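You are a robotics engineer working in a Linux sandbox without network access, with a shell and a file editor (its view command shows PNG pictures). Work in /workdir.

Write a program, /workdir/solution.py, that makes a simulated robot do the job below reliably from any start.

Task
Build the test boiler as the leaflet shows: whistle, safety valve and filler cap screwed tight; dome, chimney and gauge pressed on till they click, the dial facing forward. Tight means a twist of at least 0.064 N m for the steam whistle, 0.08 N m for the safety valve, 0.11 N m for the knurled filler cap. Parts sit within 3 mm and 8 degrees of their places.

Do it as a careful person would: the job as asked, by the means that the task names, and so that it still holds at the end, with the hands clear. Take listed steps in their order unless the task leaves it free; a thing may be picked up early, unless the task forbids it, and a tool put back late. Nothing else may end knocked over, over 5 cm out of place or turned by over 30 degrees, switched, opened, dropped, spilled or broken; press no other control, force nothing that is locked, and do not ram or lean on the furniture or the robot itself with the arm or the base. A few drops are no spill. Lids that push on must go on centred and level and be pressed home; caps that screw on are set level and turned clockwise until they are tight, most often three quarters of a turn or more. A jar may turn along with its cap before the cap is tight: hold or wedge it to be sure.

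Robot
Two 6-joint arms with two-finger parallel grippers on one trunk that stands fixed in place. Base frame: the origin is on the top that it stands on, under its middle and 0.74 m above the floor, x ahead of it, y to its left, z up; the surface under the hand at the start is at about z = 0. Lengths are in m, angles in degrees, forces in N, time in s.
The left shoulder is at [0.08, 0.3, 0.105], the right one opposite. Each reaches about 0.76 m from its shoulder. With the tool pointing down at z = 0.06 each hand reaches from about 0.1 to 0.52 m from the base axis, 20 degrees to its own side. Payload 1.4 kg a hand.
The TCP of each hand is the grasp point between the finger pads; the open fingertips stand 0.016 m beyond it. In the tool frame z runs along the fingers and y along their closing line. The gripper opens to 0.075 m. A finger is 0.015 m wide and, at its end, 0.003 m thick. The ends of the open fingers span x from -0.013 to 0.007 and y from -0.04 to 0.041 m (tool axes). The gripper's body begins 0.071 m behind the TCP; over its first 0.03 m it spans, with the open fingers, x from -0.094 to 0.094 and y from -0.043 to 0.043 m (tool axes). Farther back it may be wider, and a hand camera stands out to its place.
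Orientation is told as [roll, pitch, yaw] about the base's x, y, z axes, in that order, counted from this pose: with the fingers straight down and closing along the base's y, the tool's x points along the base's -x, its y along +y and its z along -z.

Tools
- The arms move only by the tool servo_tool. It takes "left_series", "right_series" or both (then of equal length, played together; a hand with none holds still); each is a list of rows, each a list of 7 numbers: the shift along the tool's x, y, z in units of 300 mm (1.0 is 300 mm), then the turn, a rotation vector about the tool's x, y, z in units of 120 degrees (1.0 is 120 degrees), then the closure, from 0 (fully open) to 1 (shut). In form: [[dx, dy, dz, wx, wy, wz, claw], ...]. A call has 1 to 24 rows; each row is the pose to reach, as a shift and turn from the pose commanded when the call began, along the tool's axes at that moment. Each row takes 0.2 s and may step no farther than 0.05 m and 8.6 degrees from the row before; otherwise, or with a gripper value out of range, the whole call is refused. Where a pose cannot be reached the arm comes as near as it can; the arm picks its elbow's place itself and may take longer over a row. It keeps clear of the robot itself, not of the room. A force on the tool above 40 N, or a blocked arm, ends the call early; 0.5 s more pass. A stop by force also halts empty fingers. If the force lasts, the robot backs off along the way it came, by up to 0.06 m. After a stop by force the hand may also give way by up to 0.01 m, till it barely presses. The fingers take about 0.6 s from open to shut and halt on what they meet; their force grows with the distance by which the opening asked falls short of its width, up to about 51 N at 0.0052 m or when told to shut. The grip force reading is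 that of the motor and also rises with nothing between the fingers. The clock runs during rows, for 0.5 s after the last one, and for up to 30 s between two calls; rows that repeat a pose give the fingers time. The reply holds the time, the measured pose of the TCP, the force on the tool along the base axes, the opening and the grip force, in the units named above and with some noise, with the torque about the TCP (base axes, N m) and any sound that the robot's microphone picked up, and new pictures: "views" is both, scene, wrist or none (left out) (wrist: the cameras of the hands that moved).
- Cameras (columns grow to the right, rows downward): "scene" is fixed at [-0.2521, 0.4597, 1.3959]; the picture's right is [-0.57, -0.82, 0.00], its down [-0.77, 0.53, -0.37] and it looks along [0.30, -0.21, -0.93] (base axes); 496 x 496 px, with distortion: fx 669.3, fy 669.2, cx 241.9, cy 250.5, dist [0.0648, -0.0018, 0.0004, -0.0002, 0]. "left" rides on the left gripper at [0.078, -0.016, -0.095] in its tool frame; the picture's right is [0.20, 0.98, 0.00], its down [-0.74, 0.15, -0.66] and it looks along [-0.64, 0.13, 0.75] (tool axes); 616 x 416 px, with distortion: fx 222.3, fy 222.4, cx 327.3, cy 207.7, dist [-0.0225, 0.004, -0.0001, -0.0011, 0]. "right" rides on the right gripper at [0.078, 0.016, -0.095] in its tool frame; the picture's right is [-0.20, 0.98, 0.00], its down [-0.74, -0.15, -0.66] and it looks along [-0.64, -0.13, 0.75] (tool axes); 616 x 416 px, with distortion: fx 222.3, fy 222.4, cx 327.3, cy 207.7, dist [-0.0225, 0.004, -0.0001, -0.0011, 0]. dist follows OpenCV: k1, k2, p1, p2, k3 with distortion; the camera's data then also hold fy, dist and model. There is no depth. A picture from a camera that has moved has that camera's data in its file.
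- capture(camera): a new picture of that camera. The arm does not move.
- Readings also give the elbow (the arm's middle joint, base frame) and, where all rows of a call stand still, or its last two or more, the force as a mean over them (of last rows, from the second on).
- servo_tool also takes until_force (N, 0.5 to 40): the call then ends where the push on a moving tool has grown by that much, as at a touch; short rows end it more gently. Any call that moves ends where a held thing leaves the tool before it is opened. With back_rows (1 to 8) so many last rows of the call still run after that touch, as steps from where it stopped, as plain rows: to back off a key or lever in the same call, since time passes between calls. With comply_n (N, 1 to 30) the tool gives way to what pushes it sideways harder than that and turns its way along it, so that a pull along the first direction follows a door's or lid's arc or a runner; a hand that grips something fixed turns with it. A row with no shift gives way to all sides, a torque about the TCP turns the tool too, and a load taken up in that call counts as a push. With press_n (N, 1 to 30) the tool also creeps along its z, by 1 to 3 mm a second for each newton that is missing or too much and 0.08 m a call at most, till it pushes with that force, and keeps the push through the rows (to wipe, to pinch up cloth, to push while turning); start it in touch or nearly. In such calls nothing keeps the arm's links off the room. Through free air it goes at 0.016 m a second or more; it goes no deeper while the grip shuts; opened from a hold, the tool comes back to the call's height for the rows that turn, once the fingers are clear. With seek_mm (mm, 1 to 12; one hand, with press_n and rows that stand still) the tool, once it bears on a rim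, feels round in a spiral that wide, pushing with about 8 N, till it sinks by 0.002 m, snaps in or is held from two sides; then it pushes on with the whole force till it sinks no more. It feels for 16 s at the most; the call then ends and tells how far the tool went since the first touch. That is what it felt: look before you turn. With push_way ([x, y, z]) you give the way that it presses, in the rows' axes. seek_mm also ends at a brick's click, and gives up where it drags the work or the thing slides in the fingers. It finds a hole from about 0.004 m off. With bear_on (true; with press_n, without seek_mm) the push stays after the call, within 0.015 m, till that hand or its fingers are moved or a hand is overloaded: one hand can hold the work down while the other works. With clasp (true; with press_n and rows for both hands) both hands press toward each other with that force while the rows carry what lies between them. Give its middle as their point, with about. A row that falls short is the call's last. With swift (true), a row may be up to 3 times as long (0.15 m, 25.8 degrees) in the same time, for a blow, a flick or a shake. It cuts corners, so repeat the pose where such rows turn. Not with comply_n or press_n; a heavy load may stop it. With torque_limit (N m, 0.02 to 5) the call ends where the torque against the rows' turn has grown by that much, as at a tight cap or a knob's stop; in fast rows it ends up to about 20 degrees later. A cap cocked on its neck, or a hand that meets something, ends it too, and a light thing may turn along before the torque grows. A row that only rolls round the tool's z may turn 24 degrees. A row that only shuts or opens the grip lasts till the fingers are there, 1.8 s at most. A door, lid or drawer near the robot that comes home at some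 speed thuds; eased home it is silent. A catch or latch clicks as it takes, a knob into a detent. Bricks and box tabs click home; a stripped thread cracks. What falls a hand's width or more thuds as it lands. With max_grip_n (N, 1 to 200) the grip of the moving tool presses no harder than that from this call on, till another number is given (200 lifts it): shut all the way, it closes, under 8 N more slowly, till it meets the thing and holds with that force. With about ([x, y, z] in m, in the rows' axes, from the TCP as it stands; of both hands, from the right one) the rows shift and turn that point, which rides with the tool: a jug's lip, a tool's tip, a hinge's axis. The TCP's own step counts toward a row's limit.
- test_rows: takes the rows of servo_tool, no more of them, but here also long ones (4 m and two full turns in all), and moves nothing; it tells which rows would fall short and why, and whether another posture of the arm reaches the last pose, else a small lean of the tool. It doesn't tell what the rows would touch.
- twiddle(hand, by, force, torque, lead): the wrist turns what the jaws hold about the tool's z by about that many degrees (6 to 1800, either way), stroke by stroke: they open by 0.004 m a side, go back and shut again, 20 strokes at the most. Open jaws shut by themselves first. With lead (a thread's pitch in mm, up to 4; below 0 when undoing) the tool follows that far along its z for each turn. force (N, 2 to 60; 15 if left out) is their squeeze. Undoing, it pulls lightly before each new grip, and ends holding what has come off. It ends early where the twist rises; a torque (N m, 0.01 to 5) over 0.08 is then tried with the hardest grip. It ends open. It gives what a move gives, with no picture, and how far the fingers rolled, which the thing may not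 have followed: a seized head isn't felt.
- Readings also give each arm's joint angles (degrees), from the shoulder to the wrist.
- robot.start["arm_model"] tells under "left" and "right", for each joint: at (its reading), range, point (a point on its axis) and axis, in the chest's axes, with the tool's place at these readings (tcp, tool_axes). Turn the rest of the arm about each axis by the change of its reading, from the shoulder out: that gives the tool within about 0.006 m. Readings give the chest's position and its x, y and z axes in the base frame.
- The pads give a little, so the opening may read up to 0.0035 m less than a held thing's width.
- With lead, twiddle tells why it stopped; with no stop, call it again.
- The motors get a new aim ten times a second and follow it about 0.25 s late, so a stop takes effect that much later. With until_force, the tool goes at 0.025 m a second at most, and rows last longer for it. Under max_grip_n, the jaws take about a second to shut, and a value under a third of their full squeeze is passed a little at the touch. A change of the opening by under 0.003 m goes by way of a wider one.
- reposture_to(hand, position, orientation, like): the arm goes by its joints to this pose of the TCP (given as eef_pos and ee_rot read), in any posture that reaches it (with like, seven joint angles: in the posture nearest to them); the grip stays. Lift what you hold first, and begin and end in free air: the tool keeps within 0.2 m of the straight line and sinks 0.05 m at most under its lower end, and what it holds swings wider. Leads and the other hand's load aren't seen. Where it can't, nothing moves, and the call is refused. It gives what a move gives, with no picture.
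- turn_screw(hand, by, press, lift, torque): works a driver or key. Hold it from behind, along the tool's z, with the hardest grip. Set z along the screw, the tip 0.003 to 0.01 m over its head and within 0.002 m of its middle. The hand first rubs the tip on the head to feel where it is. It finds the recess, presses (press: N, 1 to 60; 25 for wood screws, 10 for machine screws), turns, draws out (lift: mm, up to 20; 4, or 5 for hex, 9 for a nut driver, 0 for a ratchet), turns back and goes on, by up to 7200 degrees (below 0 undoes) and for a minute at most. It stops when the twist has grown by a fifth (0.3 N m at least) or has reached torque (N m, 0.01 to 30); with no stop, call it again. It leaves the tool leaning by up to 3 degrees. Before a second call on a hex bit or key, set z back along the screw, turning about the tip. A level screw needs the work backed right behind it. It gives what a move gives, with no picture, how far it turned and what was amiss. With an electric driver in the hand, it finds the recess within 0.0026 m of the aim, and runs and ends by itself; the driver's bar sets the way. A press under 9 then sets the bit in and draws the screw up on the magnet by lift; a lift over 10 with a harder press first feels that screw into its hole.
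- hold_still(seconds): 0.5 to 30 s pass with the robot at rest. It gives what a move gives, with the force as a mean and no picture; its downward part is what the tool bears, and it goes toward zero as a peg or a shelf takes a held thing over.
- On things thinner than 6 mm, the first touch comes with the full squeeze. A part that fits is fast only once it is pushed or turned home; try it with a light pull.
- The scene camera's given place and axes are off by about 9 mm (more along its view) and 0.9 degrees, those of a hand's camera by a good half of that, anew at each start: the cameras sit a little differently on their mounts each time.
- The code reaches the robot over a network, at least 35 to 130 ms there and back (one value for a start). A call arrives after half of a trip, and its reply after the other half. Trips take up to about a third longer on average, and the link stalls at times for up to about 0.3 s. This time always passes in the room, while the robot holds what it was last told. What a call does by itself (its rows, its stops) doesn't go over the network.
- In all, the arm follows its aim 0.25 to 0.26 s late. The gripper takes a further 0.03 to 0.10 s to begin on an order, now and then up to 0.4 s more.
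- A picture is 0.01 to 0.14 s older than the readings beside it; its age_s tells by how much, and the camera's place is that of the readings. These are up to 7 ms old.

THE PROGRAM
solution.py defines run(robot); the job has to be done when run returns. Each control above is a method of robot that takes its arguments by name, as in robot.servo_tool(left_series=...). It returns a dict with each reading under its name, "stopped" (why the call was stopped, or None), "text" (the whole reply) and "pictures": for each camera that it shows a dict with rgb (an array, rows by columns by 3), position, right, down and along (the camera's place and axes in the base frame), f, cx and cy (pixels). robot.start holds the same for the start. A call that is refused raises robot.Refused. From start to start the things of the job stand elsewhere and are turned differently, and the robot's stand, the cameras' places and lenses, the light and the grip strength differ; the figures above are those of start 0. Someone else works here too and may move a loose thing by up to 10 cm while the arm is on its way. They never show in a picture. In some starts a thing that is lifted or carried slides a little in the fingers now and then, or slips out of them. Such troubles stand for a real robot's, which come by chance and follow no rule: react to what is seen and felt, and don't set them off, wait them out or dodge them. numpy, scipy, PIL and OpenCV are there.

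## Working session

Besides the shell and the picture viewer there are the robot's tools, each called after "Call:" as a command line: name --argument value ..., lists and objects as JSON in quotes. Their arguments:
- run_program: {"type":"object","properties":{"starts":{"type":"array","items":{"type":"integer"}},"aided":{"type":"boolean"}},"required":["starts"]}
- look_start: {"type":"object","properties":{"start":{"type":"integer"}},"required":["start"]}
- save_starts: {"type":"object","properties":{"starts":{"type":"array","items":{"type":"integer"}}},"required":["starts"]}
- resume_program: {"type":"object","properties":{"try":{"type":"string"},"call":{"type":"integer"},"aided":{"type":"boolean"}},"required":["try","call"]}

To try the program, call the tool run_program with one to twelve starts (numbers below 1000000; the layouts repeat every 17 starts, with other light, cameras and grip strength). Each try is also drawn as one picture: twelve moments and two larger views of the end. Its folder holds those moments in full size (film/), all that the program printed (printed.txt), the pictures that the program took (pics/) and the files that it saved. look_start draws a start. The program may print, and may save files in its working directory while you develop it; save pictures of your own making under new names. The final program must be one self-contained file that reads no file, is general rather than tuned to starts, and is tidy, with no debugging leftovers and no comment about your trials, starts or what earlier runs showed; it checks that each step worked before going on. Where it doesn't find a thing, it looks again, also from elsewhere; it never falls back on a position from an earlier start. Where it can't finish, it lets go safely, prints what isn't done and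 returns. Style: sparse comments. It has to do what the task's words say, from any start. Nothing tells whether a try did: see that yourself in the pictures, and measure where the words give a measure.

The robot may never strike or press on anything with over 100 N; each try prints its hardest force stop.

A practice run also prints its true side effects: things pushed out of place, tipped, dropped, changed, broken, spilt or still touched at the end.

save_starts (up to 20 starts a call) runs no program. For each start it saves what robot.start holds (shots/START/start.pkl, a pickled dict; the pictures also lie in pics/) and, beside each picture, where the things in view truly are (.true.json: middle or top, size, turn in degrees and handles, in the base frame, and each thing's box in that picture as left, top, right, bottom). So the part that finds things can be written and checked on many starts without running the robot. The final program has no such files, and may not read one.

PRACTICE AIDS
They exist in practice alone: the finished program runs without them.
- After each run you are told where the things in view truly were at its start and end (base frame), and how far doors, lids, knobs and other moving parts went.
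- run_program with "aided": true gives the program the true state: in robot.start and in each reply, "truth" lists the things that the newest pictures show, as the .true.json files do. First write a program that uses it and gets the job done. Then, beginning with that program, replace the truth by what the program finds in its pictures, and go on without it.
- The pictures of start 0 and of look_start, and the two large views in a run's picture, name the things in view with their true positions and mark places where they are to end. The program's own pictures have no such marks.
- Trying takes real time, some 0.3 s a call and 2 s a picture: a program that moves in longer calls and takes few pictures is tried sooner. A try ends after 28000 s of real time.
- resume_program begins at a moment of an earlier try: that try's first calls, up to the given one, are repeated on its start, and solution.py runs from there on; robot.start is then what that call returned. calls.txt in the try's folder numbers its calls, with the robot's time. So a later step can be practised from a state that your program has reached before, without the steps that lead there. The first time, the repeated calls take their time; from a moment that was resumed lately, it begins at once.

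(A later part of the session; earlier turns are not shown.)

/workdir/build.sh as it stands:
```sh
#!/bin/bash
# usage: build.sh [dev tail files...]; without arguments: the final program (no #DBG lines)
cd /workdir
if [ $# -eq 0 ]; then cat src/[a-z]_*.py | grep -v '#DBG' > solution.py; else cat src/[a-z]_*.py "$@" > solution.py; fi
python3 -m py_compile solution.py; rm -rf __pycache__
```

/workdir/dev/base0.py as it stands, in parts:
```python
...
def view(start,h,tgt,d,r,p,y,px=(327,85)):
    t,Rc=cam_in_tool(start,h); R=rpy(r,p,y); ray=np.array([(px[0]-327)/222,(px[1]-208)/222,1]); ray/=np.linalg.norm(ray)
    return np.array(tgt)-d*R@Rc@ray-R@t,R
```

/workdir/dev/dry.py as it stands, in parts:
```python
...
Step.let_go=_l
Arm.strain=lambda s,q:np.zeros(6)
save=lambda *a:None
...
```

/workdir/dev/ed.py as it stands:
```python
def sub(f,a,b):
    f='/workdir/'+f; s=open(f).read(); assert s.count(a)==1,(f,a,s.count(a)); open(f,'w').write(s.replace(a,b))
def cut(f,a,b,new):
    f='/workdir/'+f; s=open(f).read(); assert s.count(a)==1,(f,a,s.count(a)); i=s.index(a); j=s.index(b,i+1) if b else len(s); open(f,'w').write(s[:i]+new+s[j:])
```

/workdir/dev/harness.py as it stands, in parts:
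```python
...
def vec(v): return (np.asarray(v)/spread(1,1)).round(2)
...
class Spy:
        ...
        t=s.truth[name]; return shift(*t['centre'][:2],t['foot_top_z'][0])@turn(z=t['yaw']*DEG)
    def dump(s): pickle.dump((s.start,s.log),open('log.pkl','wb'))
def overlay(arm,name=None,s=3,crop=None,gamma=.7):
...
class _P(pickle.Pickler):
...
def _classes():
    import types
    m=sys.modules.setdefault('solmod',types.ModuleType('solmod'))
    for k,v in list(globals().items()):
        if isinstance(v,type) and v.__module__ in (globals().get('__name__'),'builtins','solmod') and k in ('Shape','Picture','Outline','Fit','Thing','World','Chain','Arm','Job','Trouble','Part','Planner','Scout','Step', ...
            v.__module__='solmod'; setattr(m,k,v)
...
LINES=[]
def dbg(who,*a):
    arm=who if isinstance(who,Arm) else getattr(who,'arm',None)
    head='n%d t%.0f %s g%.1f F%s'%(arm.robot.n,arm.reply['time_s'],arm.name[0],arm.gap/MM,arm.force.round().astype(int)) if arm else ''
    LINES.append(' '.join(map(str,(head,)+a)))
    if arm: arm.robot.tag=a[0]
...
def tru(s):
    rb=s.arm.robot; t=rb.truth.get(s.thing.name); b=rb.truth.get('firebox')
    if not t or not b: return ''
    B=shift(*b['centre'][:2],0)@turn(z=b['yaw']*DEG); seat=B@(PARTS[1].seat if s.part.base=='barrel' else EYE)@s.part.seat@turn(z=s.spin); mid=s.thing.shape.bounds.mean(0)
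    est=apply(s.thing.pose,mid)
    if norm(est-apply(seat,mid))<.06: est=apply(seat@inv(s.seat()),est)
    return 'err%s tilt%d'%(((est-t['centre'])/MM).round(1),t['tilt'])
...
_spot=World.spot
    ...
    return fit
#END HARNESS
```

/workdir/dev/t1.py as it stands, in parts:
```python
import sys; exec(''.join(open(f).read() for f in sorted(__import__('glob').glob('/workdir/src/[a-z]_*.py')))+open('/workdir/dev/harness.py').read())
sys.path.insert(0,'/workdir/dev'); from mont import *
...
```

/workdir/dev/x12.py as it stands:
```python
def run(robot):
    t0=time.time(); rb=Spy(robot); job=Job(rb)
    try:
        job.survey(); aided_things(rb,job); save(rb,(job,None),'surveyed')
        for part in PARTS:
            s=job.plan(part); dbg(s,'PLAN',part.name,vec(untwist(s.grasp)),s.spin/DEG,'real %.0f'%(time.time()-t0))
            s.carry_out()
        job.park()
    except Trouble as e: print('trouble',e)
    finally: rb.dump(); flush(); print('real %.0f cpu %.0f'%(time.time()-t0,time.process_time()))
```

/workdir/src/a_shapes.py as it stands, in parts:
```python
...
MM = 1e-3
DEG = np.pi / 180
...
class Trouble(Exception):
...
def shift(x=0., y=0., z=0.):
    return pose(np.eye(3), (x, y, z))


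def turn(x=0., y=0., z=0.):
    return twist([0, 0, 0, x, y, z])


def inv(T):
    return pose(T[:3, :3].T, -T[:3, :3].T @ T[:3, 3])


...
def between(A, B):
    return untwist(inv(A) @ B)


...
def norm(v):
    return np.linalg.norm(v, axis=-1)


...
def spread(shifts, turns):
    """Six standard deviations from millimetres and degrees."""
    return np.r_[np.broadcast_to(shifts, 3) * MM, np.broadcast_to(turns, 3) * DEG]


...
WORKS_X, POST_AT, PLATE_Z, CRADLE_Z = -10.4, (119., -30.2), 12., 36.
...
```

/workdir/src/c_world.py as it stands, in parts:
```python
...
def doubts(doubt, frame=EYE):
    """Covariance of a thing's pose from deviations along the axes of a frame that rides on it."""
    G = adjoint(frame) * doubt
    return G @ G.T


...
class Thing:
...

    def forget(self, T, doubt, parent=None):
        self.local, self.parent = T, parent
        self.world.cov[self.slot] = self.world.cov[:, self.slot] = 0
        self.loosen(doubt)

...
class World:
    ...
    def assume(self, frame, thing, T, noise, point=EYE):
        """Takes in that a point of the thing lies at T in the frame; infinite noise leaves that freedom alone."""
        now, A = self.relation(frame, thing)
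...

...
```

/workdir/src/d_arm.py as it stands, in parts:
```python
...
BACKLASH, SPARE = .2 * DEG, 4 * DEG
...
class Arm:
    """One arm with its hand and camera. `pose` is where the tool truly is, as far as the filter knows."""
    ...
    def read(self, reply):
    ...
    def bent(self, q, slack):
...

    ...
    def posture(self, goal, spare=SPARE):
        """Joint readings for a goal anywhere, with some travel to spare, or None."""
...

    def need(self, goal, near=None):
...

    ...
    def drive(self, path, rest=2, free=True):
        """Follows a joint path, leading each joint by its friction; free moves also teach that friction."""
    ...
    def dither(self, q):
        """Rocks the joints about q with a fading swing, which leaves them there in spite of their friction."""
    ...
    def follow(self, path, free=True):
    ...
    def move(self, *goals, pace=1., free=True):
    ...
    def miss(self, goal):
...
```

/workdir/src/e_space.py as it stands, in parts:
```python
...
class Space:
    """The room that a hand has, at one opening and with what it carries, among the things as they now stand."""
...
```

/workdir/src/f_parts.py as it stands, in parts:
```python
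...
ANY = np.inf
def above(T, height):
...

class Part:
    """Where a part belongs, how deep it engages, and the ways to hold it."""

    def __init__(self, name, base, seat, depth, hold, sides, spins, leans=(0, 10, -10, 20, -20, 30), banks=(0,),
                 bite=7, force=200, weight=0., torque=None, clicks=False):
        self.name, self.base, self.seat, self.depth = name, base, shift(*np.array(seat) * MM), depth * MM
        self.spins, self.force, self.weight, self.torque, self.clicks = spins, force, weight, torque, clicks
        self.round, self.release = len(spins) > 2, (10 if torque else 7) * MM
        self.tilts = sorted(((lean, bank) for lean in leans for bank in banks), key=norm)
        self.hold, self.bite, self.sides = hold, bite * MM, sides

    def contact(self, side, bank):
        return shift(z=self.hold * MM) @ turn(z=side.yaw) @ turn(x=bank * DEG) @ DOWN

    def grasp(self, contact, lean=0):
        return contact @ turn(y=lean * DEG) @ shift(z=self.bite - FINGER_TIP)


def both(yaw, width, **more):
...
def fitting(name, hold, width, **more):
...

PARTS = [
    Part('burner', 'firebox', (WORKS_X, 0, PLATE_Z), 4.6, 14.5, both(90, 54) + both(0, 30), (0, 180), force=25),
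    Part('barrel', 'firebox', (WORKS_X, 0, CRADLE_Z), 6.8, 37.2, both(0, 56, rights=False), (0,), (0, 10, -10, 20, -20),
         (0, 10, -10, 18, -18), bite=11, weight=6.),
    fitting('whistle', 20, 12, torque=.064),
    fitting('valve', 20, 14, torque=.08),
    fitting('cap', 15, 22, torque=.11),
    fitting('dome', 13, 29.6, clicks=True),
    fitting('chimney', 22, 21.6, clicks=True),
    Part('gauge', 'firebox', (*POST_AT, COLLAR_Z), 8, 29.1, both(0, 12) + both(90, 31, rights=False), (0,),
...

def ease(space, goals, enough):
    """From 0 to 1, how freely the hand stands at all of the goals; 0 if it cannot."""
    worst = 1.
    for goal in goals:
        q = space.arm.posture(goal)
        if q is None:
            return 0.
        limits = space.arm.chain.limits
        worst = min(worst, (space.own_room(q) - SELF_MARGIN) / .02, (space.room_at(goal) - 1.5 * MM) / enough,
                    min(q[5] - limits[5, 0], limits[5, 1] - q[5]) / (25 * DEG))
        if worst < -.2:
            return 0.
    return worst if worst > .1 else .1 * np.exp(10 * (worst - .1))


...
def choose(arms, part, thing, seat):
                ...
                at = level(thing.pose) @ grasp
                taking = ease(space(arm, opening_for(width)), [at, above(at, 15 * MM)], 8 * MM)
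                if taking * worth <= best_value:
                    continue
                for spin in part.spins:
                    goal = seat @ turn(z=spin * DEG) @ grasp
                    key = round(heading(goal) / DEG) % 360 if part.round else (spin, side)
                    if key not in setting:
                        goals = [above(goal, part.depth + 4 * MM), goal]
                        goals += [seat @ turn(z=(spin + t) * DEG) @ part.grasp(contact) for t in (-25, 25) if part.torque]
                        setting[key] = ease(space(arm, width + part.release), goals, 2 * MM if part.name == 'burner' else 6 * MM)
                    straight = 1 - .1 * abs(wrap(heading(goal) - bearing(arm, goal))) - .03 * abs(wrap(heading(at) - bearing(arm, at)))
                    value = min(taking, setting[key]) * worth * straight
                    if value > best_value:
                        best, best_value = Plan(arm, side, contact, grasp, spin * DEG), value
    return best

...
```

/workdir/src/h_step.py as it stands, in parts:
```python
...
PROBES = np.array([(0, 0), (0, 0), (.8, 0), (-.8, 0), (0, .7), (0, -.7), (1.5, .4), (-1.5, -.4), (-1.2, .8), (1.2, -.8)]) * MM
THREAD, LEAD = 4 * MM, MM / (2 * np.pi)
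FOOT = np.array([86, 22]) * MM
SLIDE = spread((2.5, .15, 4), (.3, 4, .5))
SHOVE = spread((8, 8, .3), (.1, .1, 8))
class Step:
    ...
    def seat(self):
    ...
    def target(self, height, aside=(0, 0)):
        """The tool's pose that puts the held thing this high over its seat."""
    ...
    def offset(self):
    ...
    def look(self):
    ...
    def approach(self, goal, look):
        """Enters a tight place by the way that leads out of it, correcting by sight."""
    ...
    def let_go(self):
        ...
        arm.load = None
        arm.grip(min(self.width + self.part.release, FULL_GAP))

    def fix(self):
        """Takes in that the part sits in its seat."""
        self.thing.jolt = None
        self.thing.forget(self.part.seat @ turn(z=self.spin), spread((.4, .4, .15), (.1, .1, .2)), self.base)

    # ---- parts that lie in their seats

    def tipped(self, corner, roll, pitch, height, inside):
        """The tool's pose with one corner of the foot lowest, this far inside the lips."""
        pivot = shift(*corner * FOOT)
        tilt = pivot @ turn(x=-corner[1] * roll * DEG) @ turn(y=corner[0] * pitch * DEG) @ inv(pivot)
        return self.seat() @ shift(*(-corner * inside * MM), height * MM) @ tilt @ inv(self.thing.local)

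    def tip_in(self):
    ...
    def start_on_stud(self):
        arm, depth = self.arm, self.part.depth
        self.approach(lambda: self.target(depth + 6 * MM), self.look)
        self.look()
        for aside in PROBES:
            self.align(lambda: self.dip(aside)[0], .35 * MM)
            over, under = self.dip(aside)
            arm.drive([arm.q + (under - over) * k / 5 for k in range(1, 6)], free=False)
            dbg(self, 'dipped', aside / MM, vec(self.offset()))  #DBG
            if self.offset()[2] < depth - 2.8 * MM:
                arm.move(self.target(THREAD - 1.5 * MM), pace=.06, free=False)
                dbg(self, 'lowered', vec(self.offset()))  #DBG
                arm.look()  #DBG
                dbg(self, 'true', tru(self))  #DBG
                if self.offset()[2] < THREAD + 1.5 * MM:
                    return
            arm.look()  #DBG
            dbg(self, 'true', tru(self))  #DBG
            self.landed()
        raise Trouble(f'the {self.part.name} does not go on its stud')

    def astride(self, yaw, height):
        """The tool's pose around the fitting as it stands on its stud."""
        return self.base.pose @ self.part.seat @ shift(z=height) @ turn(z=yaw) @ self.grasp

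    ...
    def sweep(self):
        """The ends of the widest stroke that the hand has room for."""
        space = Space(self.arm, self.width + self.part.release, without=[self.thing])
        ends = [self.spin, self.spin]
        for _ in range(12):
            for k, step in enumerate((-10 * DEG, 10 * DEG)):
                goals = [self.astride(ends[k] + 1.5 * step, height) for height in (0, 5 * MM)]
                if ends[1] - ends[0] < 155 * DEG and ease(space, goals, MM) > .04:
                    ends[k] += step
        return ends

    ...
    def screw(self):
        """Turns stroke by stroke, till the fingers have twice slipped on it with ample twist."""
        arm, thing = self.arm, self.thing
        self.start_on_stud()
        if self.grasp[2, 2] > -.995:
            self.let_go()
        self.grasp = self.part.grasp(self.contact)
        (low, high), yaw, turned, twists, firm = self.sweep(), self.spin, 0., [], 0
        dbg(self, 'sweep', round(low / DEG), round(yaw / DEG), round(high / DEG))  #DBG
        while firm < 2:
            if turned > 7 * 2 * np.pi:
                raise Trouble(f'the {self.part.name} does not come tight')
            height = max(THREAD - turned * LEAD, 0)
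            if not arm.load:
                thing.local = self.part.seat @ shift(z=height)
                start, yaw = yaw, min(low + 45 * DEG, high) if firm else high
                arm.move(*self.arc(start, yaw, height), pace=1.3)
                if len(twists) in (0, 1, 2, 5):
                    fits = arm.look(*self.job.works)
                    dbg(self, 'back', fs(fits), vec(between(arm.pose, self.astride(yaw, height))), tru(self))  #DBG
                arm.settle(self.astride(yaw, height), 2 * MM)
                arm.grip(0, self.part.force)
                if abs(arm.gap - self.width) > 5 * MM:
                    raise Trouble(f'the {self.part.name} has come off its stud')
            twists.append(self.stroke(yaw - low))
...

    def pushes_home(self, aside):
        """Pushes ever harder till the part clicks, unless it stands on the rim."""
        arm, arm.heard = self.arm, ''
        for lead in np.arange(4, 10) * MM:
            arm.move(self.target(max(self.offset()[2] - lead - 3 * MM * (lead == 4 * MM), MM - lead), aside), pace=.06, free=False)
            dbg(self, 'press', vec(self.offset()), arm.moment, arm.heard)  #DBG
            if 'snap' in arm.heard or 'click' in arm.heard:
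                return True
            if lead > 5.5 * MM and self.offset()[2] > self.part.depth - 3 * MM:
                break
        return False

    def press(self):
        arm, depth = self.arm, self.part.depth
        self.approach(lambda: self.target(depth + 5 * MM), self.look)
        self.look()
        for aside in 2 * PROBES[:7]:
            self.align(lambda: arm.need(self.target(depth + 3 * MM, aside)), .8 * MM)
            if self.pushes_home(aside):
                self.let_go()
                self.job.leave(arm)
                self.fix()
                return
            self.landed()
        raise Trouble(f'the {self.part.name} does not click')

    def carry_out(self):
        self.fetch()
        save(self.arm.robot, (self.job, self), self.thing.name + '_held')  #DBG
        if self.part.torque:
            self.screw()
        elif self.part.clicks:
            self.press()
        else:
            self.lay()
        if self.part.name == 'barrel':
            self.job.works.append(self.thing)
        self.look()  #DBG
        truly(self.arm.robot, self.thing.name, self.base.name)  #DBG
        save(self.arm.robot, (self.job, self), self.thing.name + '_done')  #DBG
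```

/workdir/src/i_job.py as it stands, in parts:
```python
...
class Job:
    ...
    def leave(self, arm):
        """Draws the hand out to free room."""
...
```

```bash
cd /workdir && export OMP_NUM_THREADS=1 && python3 - <<'E'
exec(open('dev/ed.py').read())
sub('src/c_world.py',"""    def forget(self, T""","""    def loosen_depth(self, camera):
        \"\"\"Doubts how far the thing is from the camera, but not how it looks there.\"\"\"
        g = np.zeros(len(self.world.cov))
        g[self.slot][:3] = self.shape.bounds.mean(0) - (inv(self.pose) @ camera.pose)[:3, 3]
        g[self.swell.slot] = -1
        self.world.cov += np.outer(g, g) * .03 ** 2

    def forget(self, T""")
sub('src/f_parts.py',"torque=None, clicks=False):","torque=None, clicks=False, foot=None):")
sub('src/f_parts.py',"self.hold, self.bite, self.sides = hold, bite * MM, sides","self.hold, self.bite, self.sides, self.foot = hold, bite * MM, sides, foot")
cut('src/f_parts.py',"PARTS = [","    fitting('dome'","""PARTS = [
    Part('burner', 'firebox', (WORKS_X, 0, PLATE_Z), 4.6, 16, both(90, 54) + both(0, 30), (0, 180), force=25,
         foot=Foot((27, 15), (3, 3), 5)),
    Part('barrel', 'firebox', (WORKS_X, 0, CRADLE_Z), 6.8, 37.2, both(0, 56, rights=False), (0,), (0, 10, -10, 20, -20),
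         (0, 10, -10, 18, -18), bite=11, weight=6., foot=Foot((86, 22), (7, 4), 3)),
    fitting('whistle', 26, 12, torque=.064),
    fitting('valve', 24, 14, torque=.08),
    fitting('cap', 14, 22, torque=.11),
""")
sub('src/f_parts.py',"class Part:\n","""class Foot:
    \"\"\"The half size of a part that lies between lips, how far inside them to aim, and the pitch that clears the far one.\"\"\"

    def __init__(self, half, leeway, pitch):
        self.half, self.leeway, self.pitch = np.array(half) * MM, np.array(leeway) * MM, pitch


class Part:
""")
sub('src/h_step.py',"FOOT = np.array([86, 22]) * MM\n","")
cut('src/h_step.py',"    # ---- parts that lie","    def astride",'''    # ---- finding the seat

    def align(self, joints, within):
        """Brings the held thing to where these joint angles would have it."""
        arm = self.arm
        for _ in range(3):
            if arm.miss(arm.bent(joints(), np.zeros(6))[0]) > 3 * MM:
                arm.follow([joints()], free=False)
            arm.dither(joints())
            self.look()
            off = between(self.thing.pose, arm.bent(joints(), np.zeros(6))[0] @ self.thing.local)
            dbg(self, 'align', vec(off))  #DBG
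            if norm(off[:2]) < within:
                return

    def dip(self, aside, over, within):
        """Lowers the part on to the seat's rim by the shoulder alone, so that no other joint's friction turns it aside."""
        arm = self.arm

        def joints(height):
            q = arm.need(self.target(self.part.depth, aside))
            T, J = arm.bent(q, arm.slack)
            return q + np.eye(6)[1] * height / (T[2, :3] @ (J[:3, 1] + np.cross(J[3:, 1], self.thing.local[:3, 3])))

        self.align(lambda: joints(over), within)
        fall = joints(-6.5 * MM) - joints(over)
        arm.drive([arm.q + fall * k / 6 for k in range(1, 7)], free=False)
        dbg(self, 'dipped', np.array(aside) / MM, vec(self.offset()), arm.reply[arm.name + '_eef_pos'], arm.heard)  #DBG
        arm.look()  #DBG
        dbg(self, 'true', tru(self))  #DBG
        return self.offset()[2] - self.part.depth

    def lift(self, height):
        self.arm.move(above(self.arm.pose, height - self.offset()[2]), pace=.2, free=False)

    def sound(self):
        """Stands the part on the rim, beside its seat: the touch tells the depth that one camera cannot."""
        depth = self.part.depth
        self.approach(lambda: self.target(depth + 7 * MM), self.look)
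        self.look()
        for _ in range(2):
            felt = self.dip(np.array([4, 4] if self.part.foot else [0, 4]) * MM, 5 * MM, 1.2 * MM)
            self.thing.loosen_depth(self.arm.camera)
            self.world.assume(self.base, self.thing, above(self.part.seat @ turn(z=self.spin), depth - .5 * MM),
                              spread((ANY, ANY, .4), ANY))
            dbg(self, 'sounded', vec(self.offset()), tru(self))  #DBG
            self.lift(depth + 4 * MM)
            if abs(felt) < 4 * MM:
                return

    def enter(self):
        self.sound()
        for aside in PROBES:
            if self.dip(aside, 3 * MM, .4 * MM) < -2.8 * MM:
                return
            self.lift(self.part.depth + 3 * MM)
        raise Trouble(f'the {self.part.name} does not go on its stud')

    # ---- parts that lie in their seats

    def tipped(self, corner, roll, pitch, height, inside):
        """The tool's pose with one corner of the foot lowest, at these fractions of the lips' height and the leeway."""
        foot = self.part.foot
        pivot = shift(*corner * foot.half)
        tilt = pivot @ turn(x=-corner[1] * roll * DEG) @ turn(y=corner[0] * pitch * foot.pitch * DEG) @ inv(pivot)
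        return self.seat() @ shift(*(-corner * inside * foot.leeway), height * self.part.depth) @ tilt @ inv(self.thing.local)

    def tip_in(self):
        """Puts a corner in first and slides it to the lips, which then guide the rest."""
        arm, space = self.arm, Space(self.arm, self.arm.gap, without=[self.thing])
        ways = [(np.array([x, y]), roll) for x in (1, -1) for y in (1, -1) for roll in (10, 7)]
        corner, roll = max(ways, key=lambda way: way[1] * ease(space, [self.tipped(*way, 1, z, 1) for z in (.3, 2.3)], 6 * MM))
        dbg(self, 'corner', corner, roll)  #DBG
        if self.part.weight:
            self.approach(lambda: self.tipped(corner, roll, 1, 2, 1), self.look)
        else:
            arm.move(self.tipped(corner, roll, 1, 1.6, 1), pace=.4, free=False)
        self.look()
        arm.move(*(self.tipped(corner, roll, 1, z, 1) for z in (1.3, .4)), pace=.1, free=False)
        dbg(self, 'corner in', vec(self.offset()))  #DBG
        arm.move(*(self.tipped(corner, roll, pitch, .4, (-1, 1)) for pitch in (1, 0)), pace=.07, free=False)
        dbg(self, 'edge in', vec(self.offset()))  #DBG
        arm.move(self.tipped(corner, roll, 0, .4, (0, -.8)), pace=.07, free=False)
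        dbg(self, 'side', vec(self.offset()))  #DBG
        arm.push[:2] = self.part.weight / 2 * corner[1] * self.seat()[:2, 1]
        arm.move(*(self.tipped(corner, 0, 0, z, (0, -.4)) for z in (.3, -.15)), pace=.1, free=False)
        dbg(self, 'level', vec(self.offset()))  #DBG
        arm.push[:2] = 0
        arm.move(self.target(-1.5 * MM), pace=.1, free=False)

    def lies_home(self):
        off = self.offset()
        return (abs(off[:2]) < self.part.foot.leeway + 2 * MM).all() and \\
            off[2] + abs(off[[4, 3]]) @ self.part.foot.half < .65 * self.part.depth

    def lay(self):
        for _ in range(4):
            if not self.part.weight:
                self.sound()
            self.tip_in()
            self.look()
            if self.lies_home():
                break
            self.lift(self.part.depth + 6 * MM)
        self.let_go()
        self.job.leave(self.arm)
        self.fix()
        self.thing.jolt = doubts(spread(3, 4))
        fit = self.look()[-1]
        if not fit.good or fit.jolted and not self.lies_home():
            raise Trouble(f'the {self.part.name} does not lie in its seat')
        self.thing.jolt = None

    # ---- fittings

''')
sub('src/h_step.py',"        self.start_on_stud()\n","        self.enter()\n        arm.move(self.target(THREAD - 1.5 * MM), pace=.06, free=False)\n")
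sub('src/h_step.py',"""                start, yaw = yaw, min(low + 45 * DEG, high) if firm else high
""","""                wanted = 0 if firm else THREAD / LEAD - turned
                start, yaw = yaw, min(low + max(wanted, 0) + 45 * DEG, high)
""")
cut('src/h_step.py',"    def pushes_home","    def carry_out",'''    def press(self):
        """Pushes ever harder till the part clicks."""
        arm, arm.heard = self.arm, ''
        self.enter()
        for lead in np.arange(2, 16, 2) * MM:
            if 'snap' in arm.heard or 'click' in arm.heard:
                self.let_go()
                self.fix()
                self.job.leave(arm)
                return
            arm.move(self.target(-lead), pace=.06, free=False)
            dbg(self, 'press', vec(self.offset()), arm.moment, arm.heard)  #DBG
        raise Trouble(f'the {self.part.name} does not click')

''')
sub('dev/harness.py',"    def dump(s): pickle.dump((s.start,s.log),open('log.pkl','wb'))","    def dump(s): pickle.dump((s.start,s.log),open('log.pkl','wb')); pickle.dump(SEEN,open('seen.pkl','wb'))")
sub('dev/harness.py',"#END HARNESS","""SEEN=[]
def _rec_spot(self,picture,camera,thing,extras=()):
    fit=_spot(self,picture,camera,thing,extras); view=inv(camera.pose); a=camera.parent
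    if a is not None and hasattr(a.robot,'n'):
        SEEN.append(dict(n=a.robot.n,arm=a.name,name=thing.name,T=fit.T,score=fit.score,cam=camera.pose,local=camera.local,gap=a.gap,q=a.q,slack=a.slack,ground=thing.ground,swell=thing.swell.value,
            held=isinstance(thing.parent,Arm),poses={t.name:view@t.pose for t in self.things.values()},parents={t.name:t.parent and t.parent.name for t in self.things.values()}))
    return fit
World.spot=_rec_spot
#END HARNESS""")
sub('dev/dry.py',"Arm.strain=","""_dip=Step.dip
def _d(s,aside,*a):
    _dip(s,aside,*a)
    if aside[1]>.003: s.arm.move(s.target(s.part.depth-.0005,aside),free=False); return 0.
    return -.004
Step.dip=_d
Arm.strain=""")
E
./build.sh dev/harness.py dev/x12.py && (python3 dev/dry.py 0 2>&1 | tail -20 & python3 dev/dry.py 10 2>&1 | tail -20; wait)
```

```text
real 29 cpu 29
10 dry ok t922 pics 109 ['corner [-1  1] 10', 'corner [1 1] 10', 'sweep 57 137 217', 'sweep 52 62 152', 'sweep 32 62 162'] | n512 t863 r g28.6 F[ 0 -1  0] PLAN gauge [   4.2    -3.76   
real 35 cpu 35
0 dry ok t920 pics 110 ['corner [-1 -1] 10', 'corner [-1 -1] 7', 'sweep 22 92 92', 'sweep -33 47 127', 'sweep 222 302 382'] | n503 t868 l g28.6 F[ 0  0 -1] PLAN gauge [ -1.91   0.    39.
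```

```bash
cd /workdir && export OMP_NUM_THREADS=1 && python3 - <<'E'
exec(open('dev/ed.py').read())
sub('src/f_parts.py',"fitting('whistle', 26,","fitting('whistle', 24,")
sub('src/f_parts.py',"def ease(space, goals, enough):","def ease(space, goals, enough, spare=SPARE):")
sub('src/f_parts.py',"q = space.arm.posture(goal)\n","q = space.arm.posture(goal, spare)\n")
sub('src/f_parts.py',"above(goal, part.depth + 4 * MM)","above(goal, part.depth + 6 * MM)")
sub('src/h_step.py',"self.target(depth + 7 * MM)","self.target(depth + 6 * MM)")
sub('src/h_step.py',"ease(space, goals, MM) > .04","ease(space, goals, MM, 2 * DEG) > .04")
E
./build.sh dev/harness.py dev/x12.py && python3 dev/dry.py 0 2>&1 | tail -20
```

```text
real 29 cpu 30
0 dry ok t875 pics 110 ['corner [-1 -1] 10', 'corner [-1 -1] 7', 'sweep -18 92 132', 'sweep -33 47 127', 'sweep 222 302 382'] | n478 t823 l g28.6 F[ 0  0 -1] PLAN gauge [ -1.91   0.    39.
```

Call:
run_program --starts '[34,44,48]' --aided true

```text
start 34: the program crashed; ended at 53 s after 38 calls; force stops 0; side effects: boiler burner is still touched; picture: runs/028_start34/film.png
truly, at the start (base frame, m): ceramic burner middle [0.133, 0.445, 0.012], turned -90.0 degrees; copper boiler barrel middle [0.207, 0.495, 0.042], turned -90.0 degrees; steam whistle middle [0.141, -0.021, 0.024], turned -95.0 degrees; safety valve middle [0.136, -0.087, 0.02], turned -95.0 degrees; knurled filler cap middle [0.131, -0.153, 0.014], turned -95.0 degrees; brass steam dome middle [0.217, -0.027, 0.018], turned -95.0 degrees; black chimney middle [0.211, -0.093, 0.04], turned -95.0 degrees; pressure gauge middle [0.206, -0.159, 0.027], turned -95.0 degrees; boiler leaflet middle [0.427, 0.205, 0.133], turned -90.0 degrees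; boiler firebox middle [0.185, 0.195, 0.03], turned -90.0 degrees; shallow cream tray middle [0.175, 0.495, 0.007], turned -90.0 degrees; shallow white tray middle [0.174, -0.09, 0.007], turned -95.0 degrees; yellow duster middle [0.562, 0.524, 0.019], its own corners [[0.654, 0.587, 0.015], [0.647, 0.48, 0.003], [0.454, 0.465, 0.005], [0.603, 0.625, 0.015]], 30% lying open; blue sock middle [0.4, 0.669, 0.003], its own corners (two of the hem, then the upper outer ends) [[0.219, 0.713, 0.006], [0.394, 0.585, 0.002], [0.594, 0.684, 0.003], [0.557, 0.75, 0.006]], the middle of its top edge [0.372, 0.681, 0.002], 100% lying open
truly, at the end (base frame, m): ceramic burner middle [0.133, 0.445, 0.03], turned -90.0 degrees; copper boiler barrel middle [0.207, 0.495, 0.042], turned -90.0 degrees; steam whistle middle [0.141, -0.021, 0.024], turned -95.0 degrees; safety valve middle [0.136, -0.087, 0.02], turned -95.0 degrees; knurled filler cap middle [0.131, -0.153, 0.014], turned -95.0 degrees; brass steam dome middle [0.217, -0.027, 0.018], turned -95.0 degrees; black chimney middle [0.211, -0.093, 0.04], turned -95.0 degrees; pressure gauge middle [0.206, -0.159, 0.027], turned -95.0 degrees; shallow cream tray middle [0.175, 0.495, 0.007], turned -90.0 degrees; boiler firebox middle [0.185, 0.195, 0.03], turned -90.0 degrees; blue sock middle [0.4, 0.669, 0.003], its own corners (two of the hem, then the upper outer ends) [[0.219, 0.713, 0.006], [0.394, 0.585, 0.002], [0.594, 0.684, 0.003], [0.557, 0.75, 0.006]], the middle of its top edge [0.372, 0.681, 0.002], 100% lying open; boiler leaflet middle [0.427, 0.205, 0.133], turned -90.0 degrees; yellow duster middle [0.562, 0.524, 0.019], its own corners [[0.654, 0.587, 0.015], [0.647, 0.48, 0.003], [0.454, 0.465,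 0.005], [0.603, 0.625, 0.015]], 30% lying open; blue sock middle [0.4, 0.786, 0.003], its own corners (two of the hem, then the upper outer ends) [[0.219, 0.83, 0.006], [0.394, 0.702, 0.002], [0.594, 0.801, 0.003], [0.557, 0.867, 0.006]], the middle of its top edge [0.372, 0.798, 0.002], 100% lying open; shallow white tray middle [0.174, -0.09, 0.007], turned -95.0 degrees
real 74 cpu 3
Traceback (most recent call last):
  File "solution.py", line 1589, in run
    s.carry_out()
    ~~~~~~~~~~~^^
  File "solution.py", line 1423, in carry_out
    save(self.arm.robot, (self.job, self), self.thing.name + '_held')  #DBG
    ~~~~^^^^^^^^^^^^^^^^^^^^^^^^^^^^^^^^^^^^^^^^^^^^^^^^^^^^^^^^^^^^^
  File "solution.py", line 1539, in save
    _classes(); _P(open(name+'.ck','wb')).dump((state,spy.n,spy.truth)); LINES.append('checkpoint %s call %d'%(name,spy.n))
                ~~~~~~~~~~~~~~~~~~~~~~~~~~~~~~^^^^^^^^^^^^^^^^^^^^^^^^^
_pickle.PicklingError: Can't pickle <class '<run_path>.Foot'>: import of module '<run_path>' failed

start 44: the program crashed; ended at 52 s after 36 calls; force stops 0; side effects: boiler burner is still touched; picture: runs/028_start44/film.png
truly, at the start (base frame, m): ceramic burner middle [0.133, 0.045, 0.012], turned -90.0 degrees; copper boiler barrel middle [0.207, 0.095, 0.042], turned -90.0 degrees; steam whistle middle [0.145, -0.462, 0.024], turned -96.0 degrees; safety valve middle [0.139, -0.527, 0.02], turned -96.0 degrees; knurled filler cap middle [0.132, -0.593, 0.014], turned -96.0 degrees; brass steam dome middle [0.221, -0.469, 0.018], turned -96.0 degrees; black chimney middle [0.214, -0.535, 0.04], turned -96.0 degrees; pressure gauge middle [0.208, -0.601, 0.027], turned -96.0 degrees; blue sock middle [0.4, 0.269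, 0.003], its own corners (two of the hem, then the upper outer ends) [[0.219, 0.313, 0.006], [0.394, 0.185, 0.002], [0.594, 0.284, 0.003], [0.557, 0.35, 0.006]], the middle of its top edge [0.372, 0.281, 0.002], 100% lying open; blue sock middle [0.4, 0.386, 0.003], its own corners (two of the hem, then the upper outer ends) [[0.219, 0.43, 0.006], [0.394, 0.302, 0.002], [0.594, 0.401, 0.003], [0.557, 0.467, 0.006]], the middle of its top edge [0.372, 0.398, 0.002], 100% lying open; shallow white tray middle [0.176, -0.531, 0.007], turned -96.0 degrees; yellow duster middle [0.562, 0.124, 0.019], its own corners [[0.654, 0.187, 0.015], [0.647, 0.08, 0.003], [0.454, 0.065, 0.005], [0.603, 0.225, 0.015]], 30% lying open; shallow cream tray middle [0.175, 0.095, 0.007], turned -90.0 degrees; boiler firebox middle [0.185, -0.205, 0.03], turned -90.0 degrees
truly, at the end (base frame, m): ceramic burner middle [0.134, 0.044, 0.028], turned -90.0 degrees; copper boiler barrel middle [0.207, 0.095, 0.042], turned -90.0 degrees; steam whistle middle [0.145, -0.462, 0.024], turned -96.0 degrees; safety valve middle [0.139, -0.527, 0.02], turned -96.0 degrees; knurled filler cap middle [0.132, -0.593, 0.014], turned -96.0 degrees; brass steam dome middle [0.221, -0.469, 0.018], turned -96.0 degrees; black chimney middle [0.214, -0.535, 0.04], turned -96.0 degrees; pressure gauge middle [0.208, -0.601, 0.027], turned -96.0 degrees; shallow cream tray middle [0.175, 0.095, 0.007], turned -90.0 degrees; boiler firebox middle [0.185, -0.205, 0.03], turned -90.0 degrees; blue sock middle [0.4, 0.269, 0.003], its own corners (two of the hem, then the upper outer ends) [[0.219, 0.313, 0.006], [0.394, 0.185, 0.002], [0.594, 0.284, 0.003], [0.557, 0.35, 0.006]], the middle of its top edge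 [0.372, 0.281, 0.002], 100% lying open; blue sock middle [0.4, 0.386, 0.003], its own corners (two of the hem, then the upper outer ends) [[0.219, 0.43, 0.006], [0.394, 0.302, 0.002], [0.594, 0.401, 0.003], [0.557, 0.467, 0.006]], the middle of its top edge [0.372, 0.398, 0.002], 100% lying open; boiler leaflet middle [0.441, -0.243, 0.133], turned -104.0 degrees; yellow duster middle [0.562, 0.124, 0.019], its own corners [[0.654, 0.187, 0.015], [0.647, 0.08, 0.003], [0.454, 0.065, 0.005], [0.603, 0.225, 0.015]], 30% lying open
real 72 cpu 4
Traceback (most recent call last):
  File "solution.py", line 1589, in run
    s.carry_out()
    ~~~~~~~~~~~^^
  File "solution.py", line 1423, in carry_out
    save(self.arm.robot, (self.job, self), self.thing.name + '_held')  #DBG
    ~~~~^^^^^^^^^^^^^^^^^^^^^^^^^^^^^^^^^^^^^^^^^^^^^^^^^^^^^^^^^^^^^
  File "solution.py", line 1539, in save
    _classes(); _P(open(name+'.ck','wb')).dump((state,spy.n,spy.truth)); LINES.append('checkpoint %s call %d'%(name,spy.n))
                ~~~~~~~~~~~~~~~~~~~~~~~~~~~~~~^^^^^^^^^^^^^^^^^^^^^^^^^
_pickle.PicklingError: Can't pickle <class '<run_path>.Foot'>: import of module '<run_path>' failed

start 48: the program crashed; ended at 50 s after 36 calls; force stops 0; side effects: boiler burner is still touched; picture: runs/028_start48/film.png
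truly, at the start (base frame, m): ceramic burner middle [0.133, 0.445, 0.012], turned -90.0 degrees; copper boiler barrel middle [0.207, 0.495, 0.042], turned -90.0 degrees; steam whistle middle [0.136, -0.063, 0.024], turned -91.0 degrees; safety valve middle [0.135, -0.129, 0.02], turned -91.0 degrees; knurled filler cap middle [0.135, -0.195, 0.014], turned -91.0 degrees; brass steam dome middle [0.212, -0.063, 0.018], turned -91.0 degrees; black chimney middle [0.211, -0.129, 0.04], turned -91.0 degrees; pressure gauge middle [0.21, -0.195, 0.027], turned -91.0 degrees; boiler leaflet middle [0.441, 0.172, 0.133], turned -82.0 degrees; boiler firebox middle [0.185, 0.195, 0.03], turned -90.0 degrees; shallow cream tray middle [0.175, 0.495, 0.007], turned -90.0 degrees; shallow white tray middle [0.173, -0.129, 0.007], turned -91.0 degrees; yellow duster middle [0.562, 0.524, 0.019], its own corners [[0.654, 0.587, 0.015], [0.647, 0.48, 0.003], [0.454, 0.465, 0.005], [0.603, 0.625, 0.015]], 30% lying open; blue sock middle [0.4, 0.669, 0.003], its own corners (two of the hem, then the upper outer ends) [[0.219, 0.713, 0.006], [0.394, 0.585, 0.002], [0.594, 0.684, 0.003], [0.557, 0.75, 0.006]], the middle of its top edge [0.372, 0.681, 0.002], 100% lying open
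truly, at the end (base frame, m): ceramic burner middle [0.131, 0.444, 0.029], turned -90.0 degrees; copper boiler barrel middle [0.207, 0.495, 0.042], turned -90.0 degrees; steam whistle middle [0.136, -0.063, 0.024], turned -91.0 degrees; safety valve middle [0.135, -0.129, 0.02], turned -91.0 degrees; knurled filler cap middle [0.135, -0.195, 0.014], turned -91.0 degrees; brass steam dome middle [0.212, -0.063, 0.018], turned -91.0 degrees; black chimney middle [0.211, -0.129, 0.04], turned -91.0 degrees; pressure gauge middle [0.21, -0.195, 0.027], turned -91.0 degrees; shallow cream tray middle [0.175, 0.495, 0.007], turned -90.0 degrees; boiler firebox middle [0.185, 0.195, 0.03], turned -90.0 degrees; blue sock middle [0.4, 0.669, 0.003], its own corners (two of the hem, then the upper outer ends) [[0.219, 0.713, 0.006], [0.394, 0.585, 0.002], [0.594, 0.684, 0.003], [0.557, 0.75, 0.006]], the middle of its top edge [0.372, 0.681, 0.002], 100% lying open; boiler leaflet middle [0.441, 0.172, 0.133], turned -82.0 degrees; shallow white tray middle [0.173, -0.129, 0.007], turned -91.0 degrees; yellow duster middle [0.562, 0.524, 0.019], its own corners [[0.654, 0.587, 0.015], [0.647, 0.48, 0.003], [0.454, 0.465, 0.005], [0.603, 0.625, 0.015]], 30% lying open; blue sock middle [0.4, 0.786, 0.003], its own corners (two of the hem, then the upper outer ends) [[0.219, 0.83, 0.006], [0.394, 0.702, 0.002], [0.594, 0.801, 0.003], [0.557, 0.867, 0.006]], the middle of its top edge [0.372, 0.798, 0.002], 100% lying open
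real 72 cpu 4
Traceback (most recent call last):
  File "solution.py", line 1589, in run
    s.carry_out()
    ~~~~~~~~~~~^^
  File "solution.py", line 1423, in carry_out
    save(self.arm.robot, (self.job, self), self.thing.name + '_held')  #DBG
    ~~~~^^^^^^^^^^^^^^^^^^^^^^^^^^^^^^^^^^^^^^^^^^^^^^^^^^^^^^^^^^^^^
  File "solution.py", line 1539, in save
    _classes(); _P(open(name+'.ck','wb')).dump((state,spy.n,spy.truth)); LINES.append('checkpoint %s call %d'%(name,spy.n))
                ~~~~~~~~~~~~~~~~~~~~~~~~~~~~~~^^^^^^^^^^^^^^^^^^^^^^^^^
_pickle.PicklingError: Can't pickle <class '<run_path>.Foot'>: import of module '<run_path>' failed
```

```bash
cd /workdir && export OMP_NUM_THREADS=1 && python3 - <<'E'
exec(open('dev/ed.py').read())
s=open('dev/harness.py').read()
i=s.index(" and k in ('Shape'"); j=s.index(":\n",i)
s=s[:i]+" and v.__name__==k and k not in ('Spy','_P','_U','Fake','Rb','P','Playback')"+s[j:]
s=s.replace("    _classes(); _P(open(name+'.ck','wb')).dump((state,spy.n,spy.truth)); LINES.append('checkpoint %s call %d'%(name,spy.n))","    try: _classes(); _P(open(name+'.ck','wb')).dump((state,spy.n,spy.truth)); LINES.append('checkpoint %s call %d'%(name,spy.n))\n    except Exception as e: LINES.append('no checkpoint %r'%e)")
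open('dev/harness.py','w').write(s)
E
./build.sh dev/harness.py dev/x12.py; rm -rf runs/028_*
```

```text
(no output)
```

Call:
run_program --starts '[34,44]' --aided true

```text
start 34: the program ran to its end; ended at 895 s after 420 calls; force stops 0; side effects: boiler filler is still touched; picture: runs/029_start34/film.png
truly, at the start (base frame, m): ceramic burner middle [0.133, 0.445, 0.012], turned -90.0 degrees; copper boiler barrel middle [0.207, 0.495, 0.042], turned -90.0 degrees; steam whistle middle [0.141, -0.021, 0.024], turned -95.0 degrees; safety valve middle [0.136, -0.087, 0.02], turned -95.0 degrees; knurled filler cap middle [0.131, -0.153, 0.014], turned -95.0 degrees; brass steam dome middle [0.217, -0.027, 0.018], turned -95.0 degrees; black chimney middle [0.211, -0.093, 0.04], turned -95.0 degrees; pressure gauge middle [0.206, -0.159, 0.027], turned -95.0 degrees; boiler leaflet middle [0.427, 0.205, 0.133], turned -90.0 degrees; boiler firebox middle [0.185, 0.195, 0.03], turned -90.0 degrees; shallow cream tray middle [0.175, 0.495, 0.007], turned -90.0 degrees; shallow white tray middle [0.174, -0.09, 0.007], turned -95.0 degrees; yellow duster middle [0.562, 0.524, 0.019], its own corners [[0.654, 0.587, 0.015], [0.647, 0.48, 0.003], [0.454, 0.465, 0.005], [0.603, 0.625, 0.015]], 30% lying open; blue sock middle [0.4, 0.669, 0.003], its own corners (two of the hem, then the upper outer ends) [[0.219, 0.713, 0.006], [0.394, 0.585, 0.002], [0.594, 0.684, 0.003], [0.557, 0.75, 0.006]], the middle of its top edge [0.372, 0.681, 0.002], 100% lying open
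truly, at the end (base frame, m): ceramic burner middle [0.185, 0.205, 0.02], turned 90.0 degrees; copper boiler barrel middle [0.185, 0.205, 0.074], turned -90.0 degrees; steam whistle middle [0.185, 0.249, 0.123], turned -59.0 degrees; safety valve middle [0.185, 0.161, 0.119], turned -74.0 degrees; knurled filler cap middle [0.187, 0.116, 0.122], turned 163.0 degrees; brass steam dome middle [0.217, -0.027, 0.018], turned -95.0 degrees; black chimney middle [0.211, -0.093, 0.04], turned -94.0 degrees; boiler firebox middle [0.185, 0.195, 0.03], turned -90.0 degrees; shallow white tray middle [0.174, -0.09, 0.007], turned -95.0 degrees; boiler leaflet middle [0.427, 0.205, 0.133], turned -90.0 degrees; shallow cream tray middle [0.175, 0.495, 0.007], turned -90.0 degrees
trouble the cap does not go on its stud
real 1324 cpu 76

start 44: the program ran to its end; ended at 928 s after 449 calls; force stops 0; side effects: boiler filler is still touched; picture: runs/029_start44/film.png
truly, at the start (base frame, m): ceramic burner middle [0.133, 0.045, 0.012], turned -90.0 degrees; copper boiler barrel middle [0.207, 0.095, 0.042], turned -90.0 degrees; steam whistle middle [0.145, -0.462, 0.024], turned -96.0 degrees; safety valve middle [0.139, -0.527, 0.02], turned -96.0 degrees; knurled filler cap middle [0.132, -0.593, 0.014], turned -96.0 degrees; brass steam dome middle [0.221, -0.469, 0.018], turned -96.0 degrees; black chimney middle [0.214, -0.535, 0.04], turned -96.0 degrees; pressure gauge middle [0.208, -0.601, 0.027], turned -96.0 degrees; blue sock middle [0.4, 0.269, 0.003], its own corners (two of the hem, then the upper outer ends) [[0.219, 0.313, 0.006], [0.394, 0.185, 0.002], [0.594, 0.284, 0.003], [0.557, 0.35, 0.006]], the middle of its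 top edge [0.372, 0.281, 0.002], 100% lying open; blue sock middle [0.4, 0.386, 0.003], its own corners (two of the hem, then the upper outer ends) [[0.219, 0.43, 0.006], [0.394, 0.302, 0.002], [0.594, 0.401, 0.003], [0.557, 0.467, 0.006]], the middle of its top edge [0.372, 0.398, 0.002], 100% lying open; shallow white tray middle [0.176, -0.531, 0.007], turned -96.0 degrees; yellow duster middle [0.562, 0.124, 0.019], its own corners [[0.654, 0.187, 0.015], [0.647, 0.08, 0.003], [0.454, 0.065, 0.005], [0.603, 0.225, 0.015]], 30% lying open; shallow cream tray middle [0.175, 0.095, 0.007], turned -90.0 degrees; boiler firebox middle [0.185, -0.205, 0.03], turned -90.0 degrees
truly, at the end (base frame, m): ceramic burner middle [0.185, -0.195, 0.02], turned -90.0 degrees; copper boiler barrel middle [0.186, -0.195, 0.074], turned -90.0 degrees; steam whistle middle [0.185, -0.151, 0.123], turned 31.0 degrees; safety valve middle [0.186, -0.239, 0.119], turned -46.0 degrees; knurled filler cap middle [0.188, -0.281, 0.123], turned -16.0 degrees; brass steam dome middle [0.221, -0.469, 0.018], turned -96.0 degrees; black chimney middle [0.214, -0.535, 0.04], turned -96.0 degrees; pressure gauge middle [0.208, -0.601, 0.027], turned -96.0 degrees; boiler firebox middle [0.185, -0.205, 0.03], turned -90.0 degrees; boiler leaflet middle [0.441, -0.243, 0.133], turned -104.0 degrees; shallow white tray middle [0.176, -0.531, 0.007], turned -96.0 degrees; blue sock middle [0.4, 0.269, 0.003], its own corners (two of the hem, then the upper outer ends) [[0.219, 0.313, 0.006], [0.394, 0.185, 0.002], [0.594, 0.284, 0.003], [0.557, 0.35, 0.006]], the middle of its top edge [0.372, 0.281, 0.002], 100% lying open; blue sock middle [0.4, 0.386, 0.003], its own corners (two of the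 hem, then the upper outer ends) [[0.219, 0.43, 0.006], [0.394, 0.302, 0.002], [0.594, 0.401, 0.003], [0.557, 0.467, 0.006]], the middle of its top edge [0.372, 0.398, 0.002], 100% lying open; shallow cream tray middle [0.175, 0.095, 0.007], turned -90.0 degrees
trouble the cap does not go on its stud
real 1450 cpu 92
```

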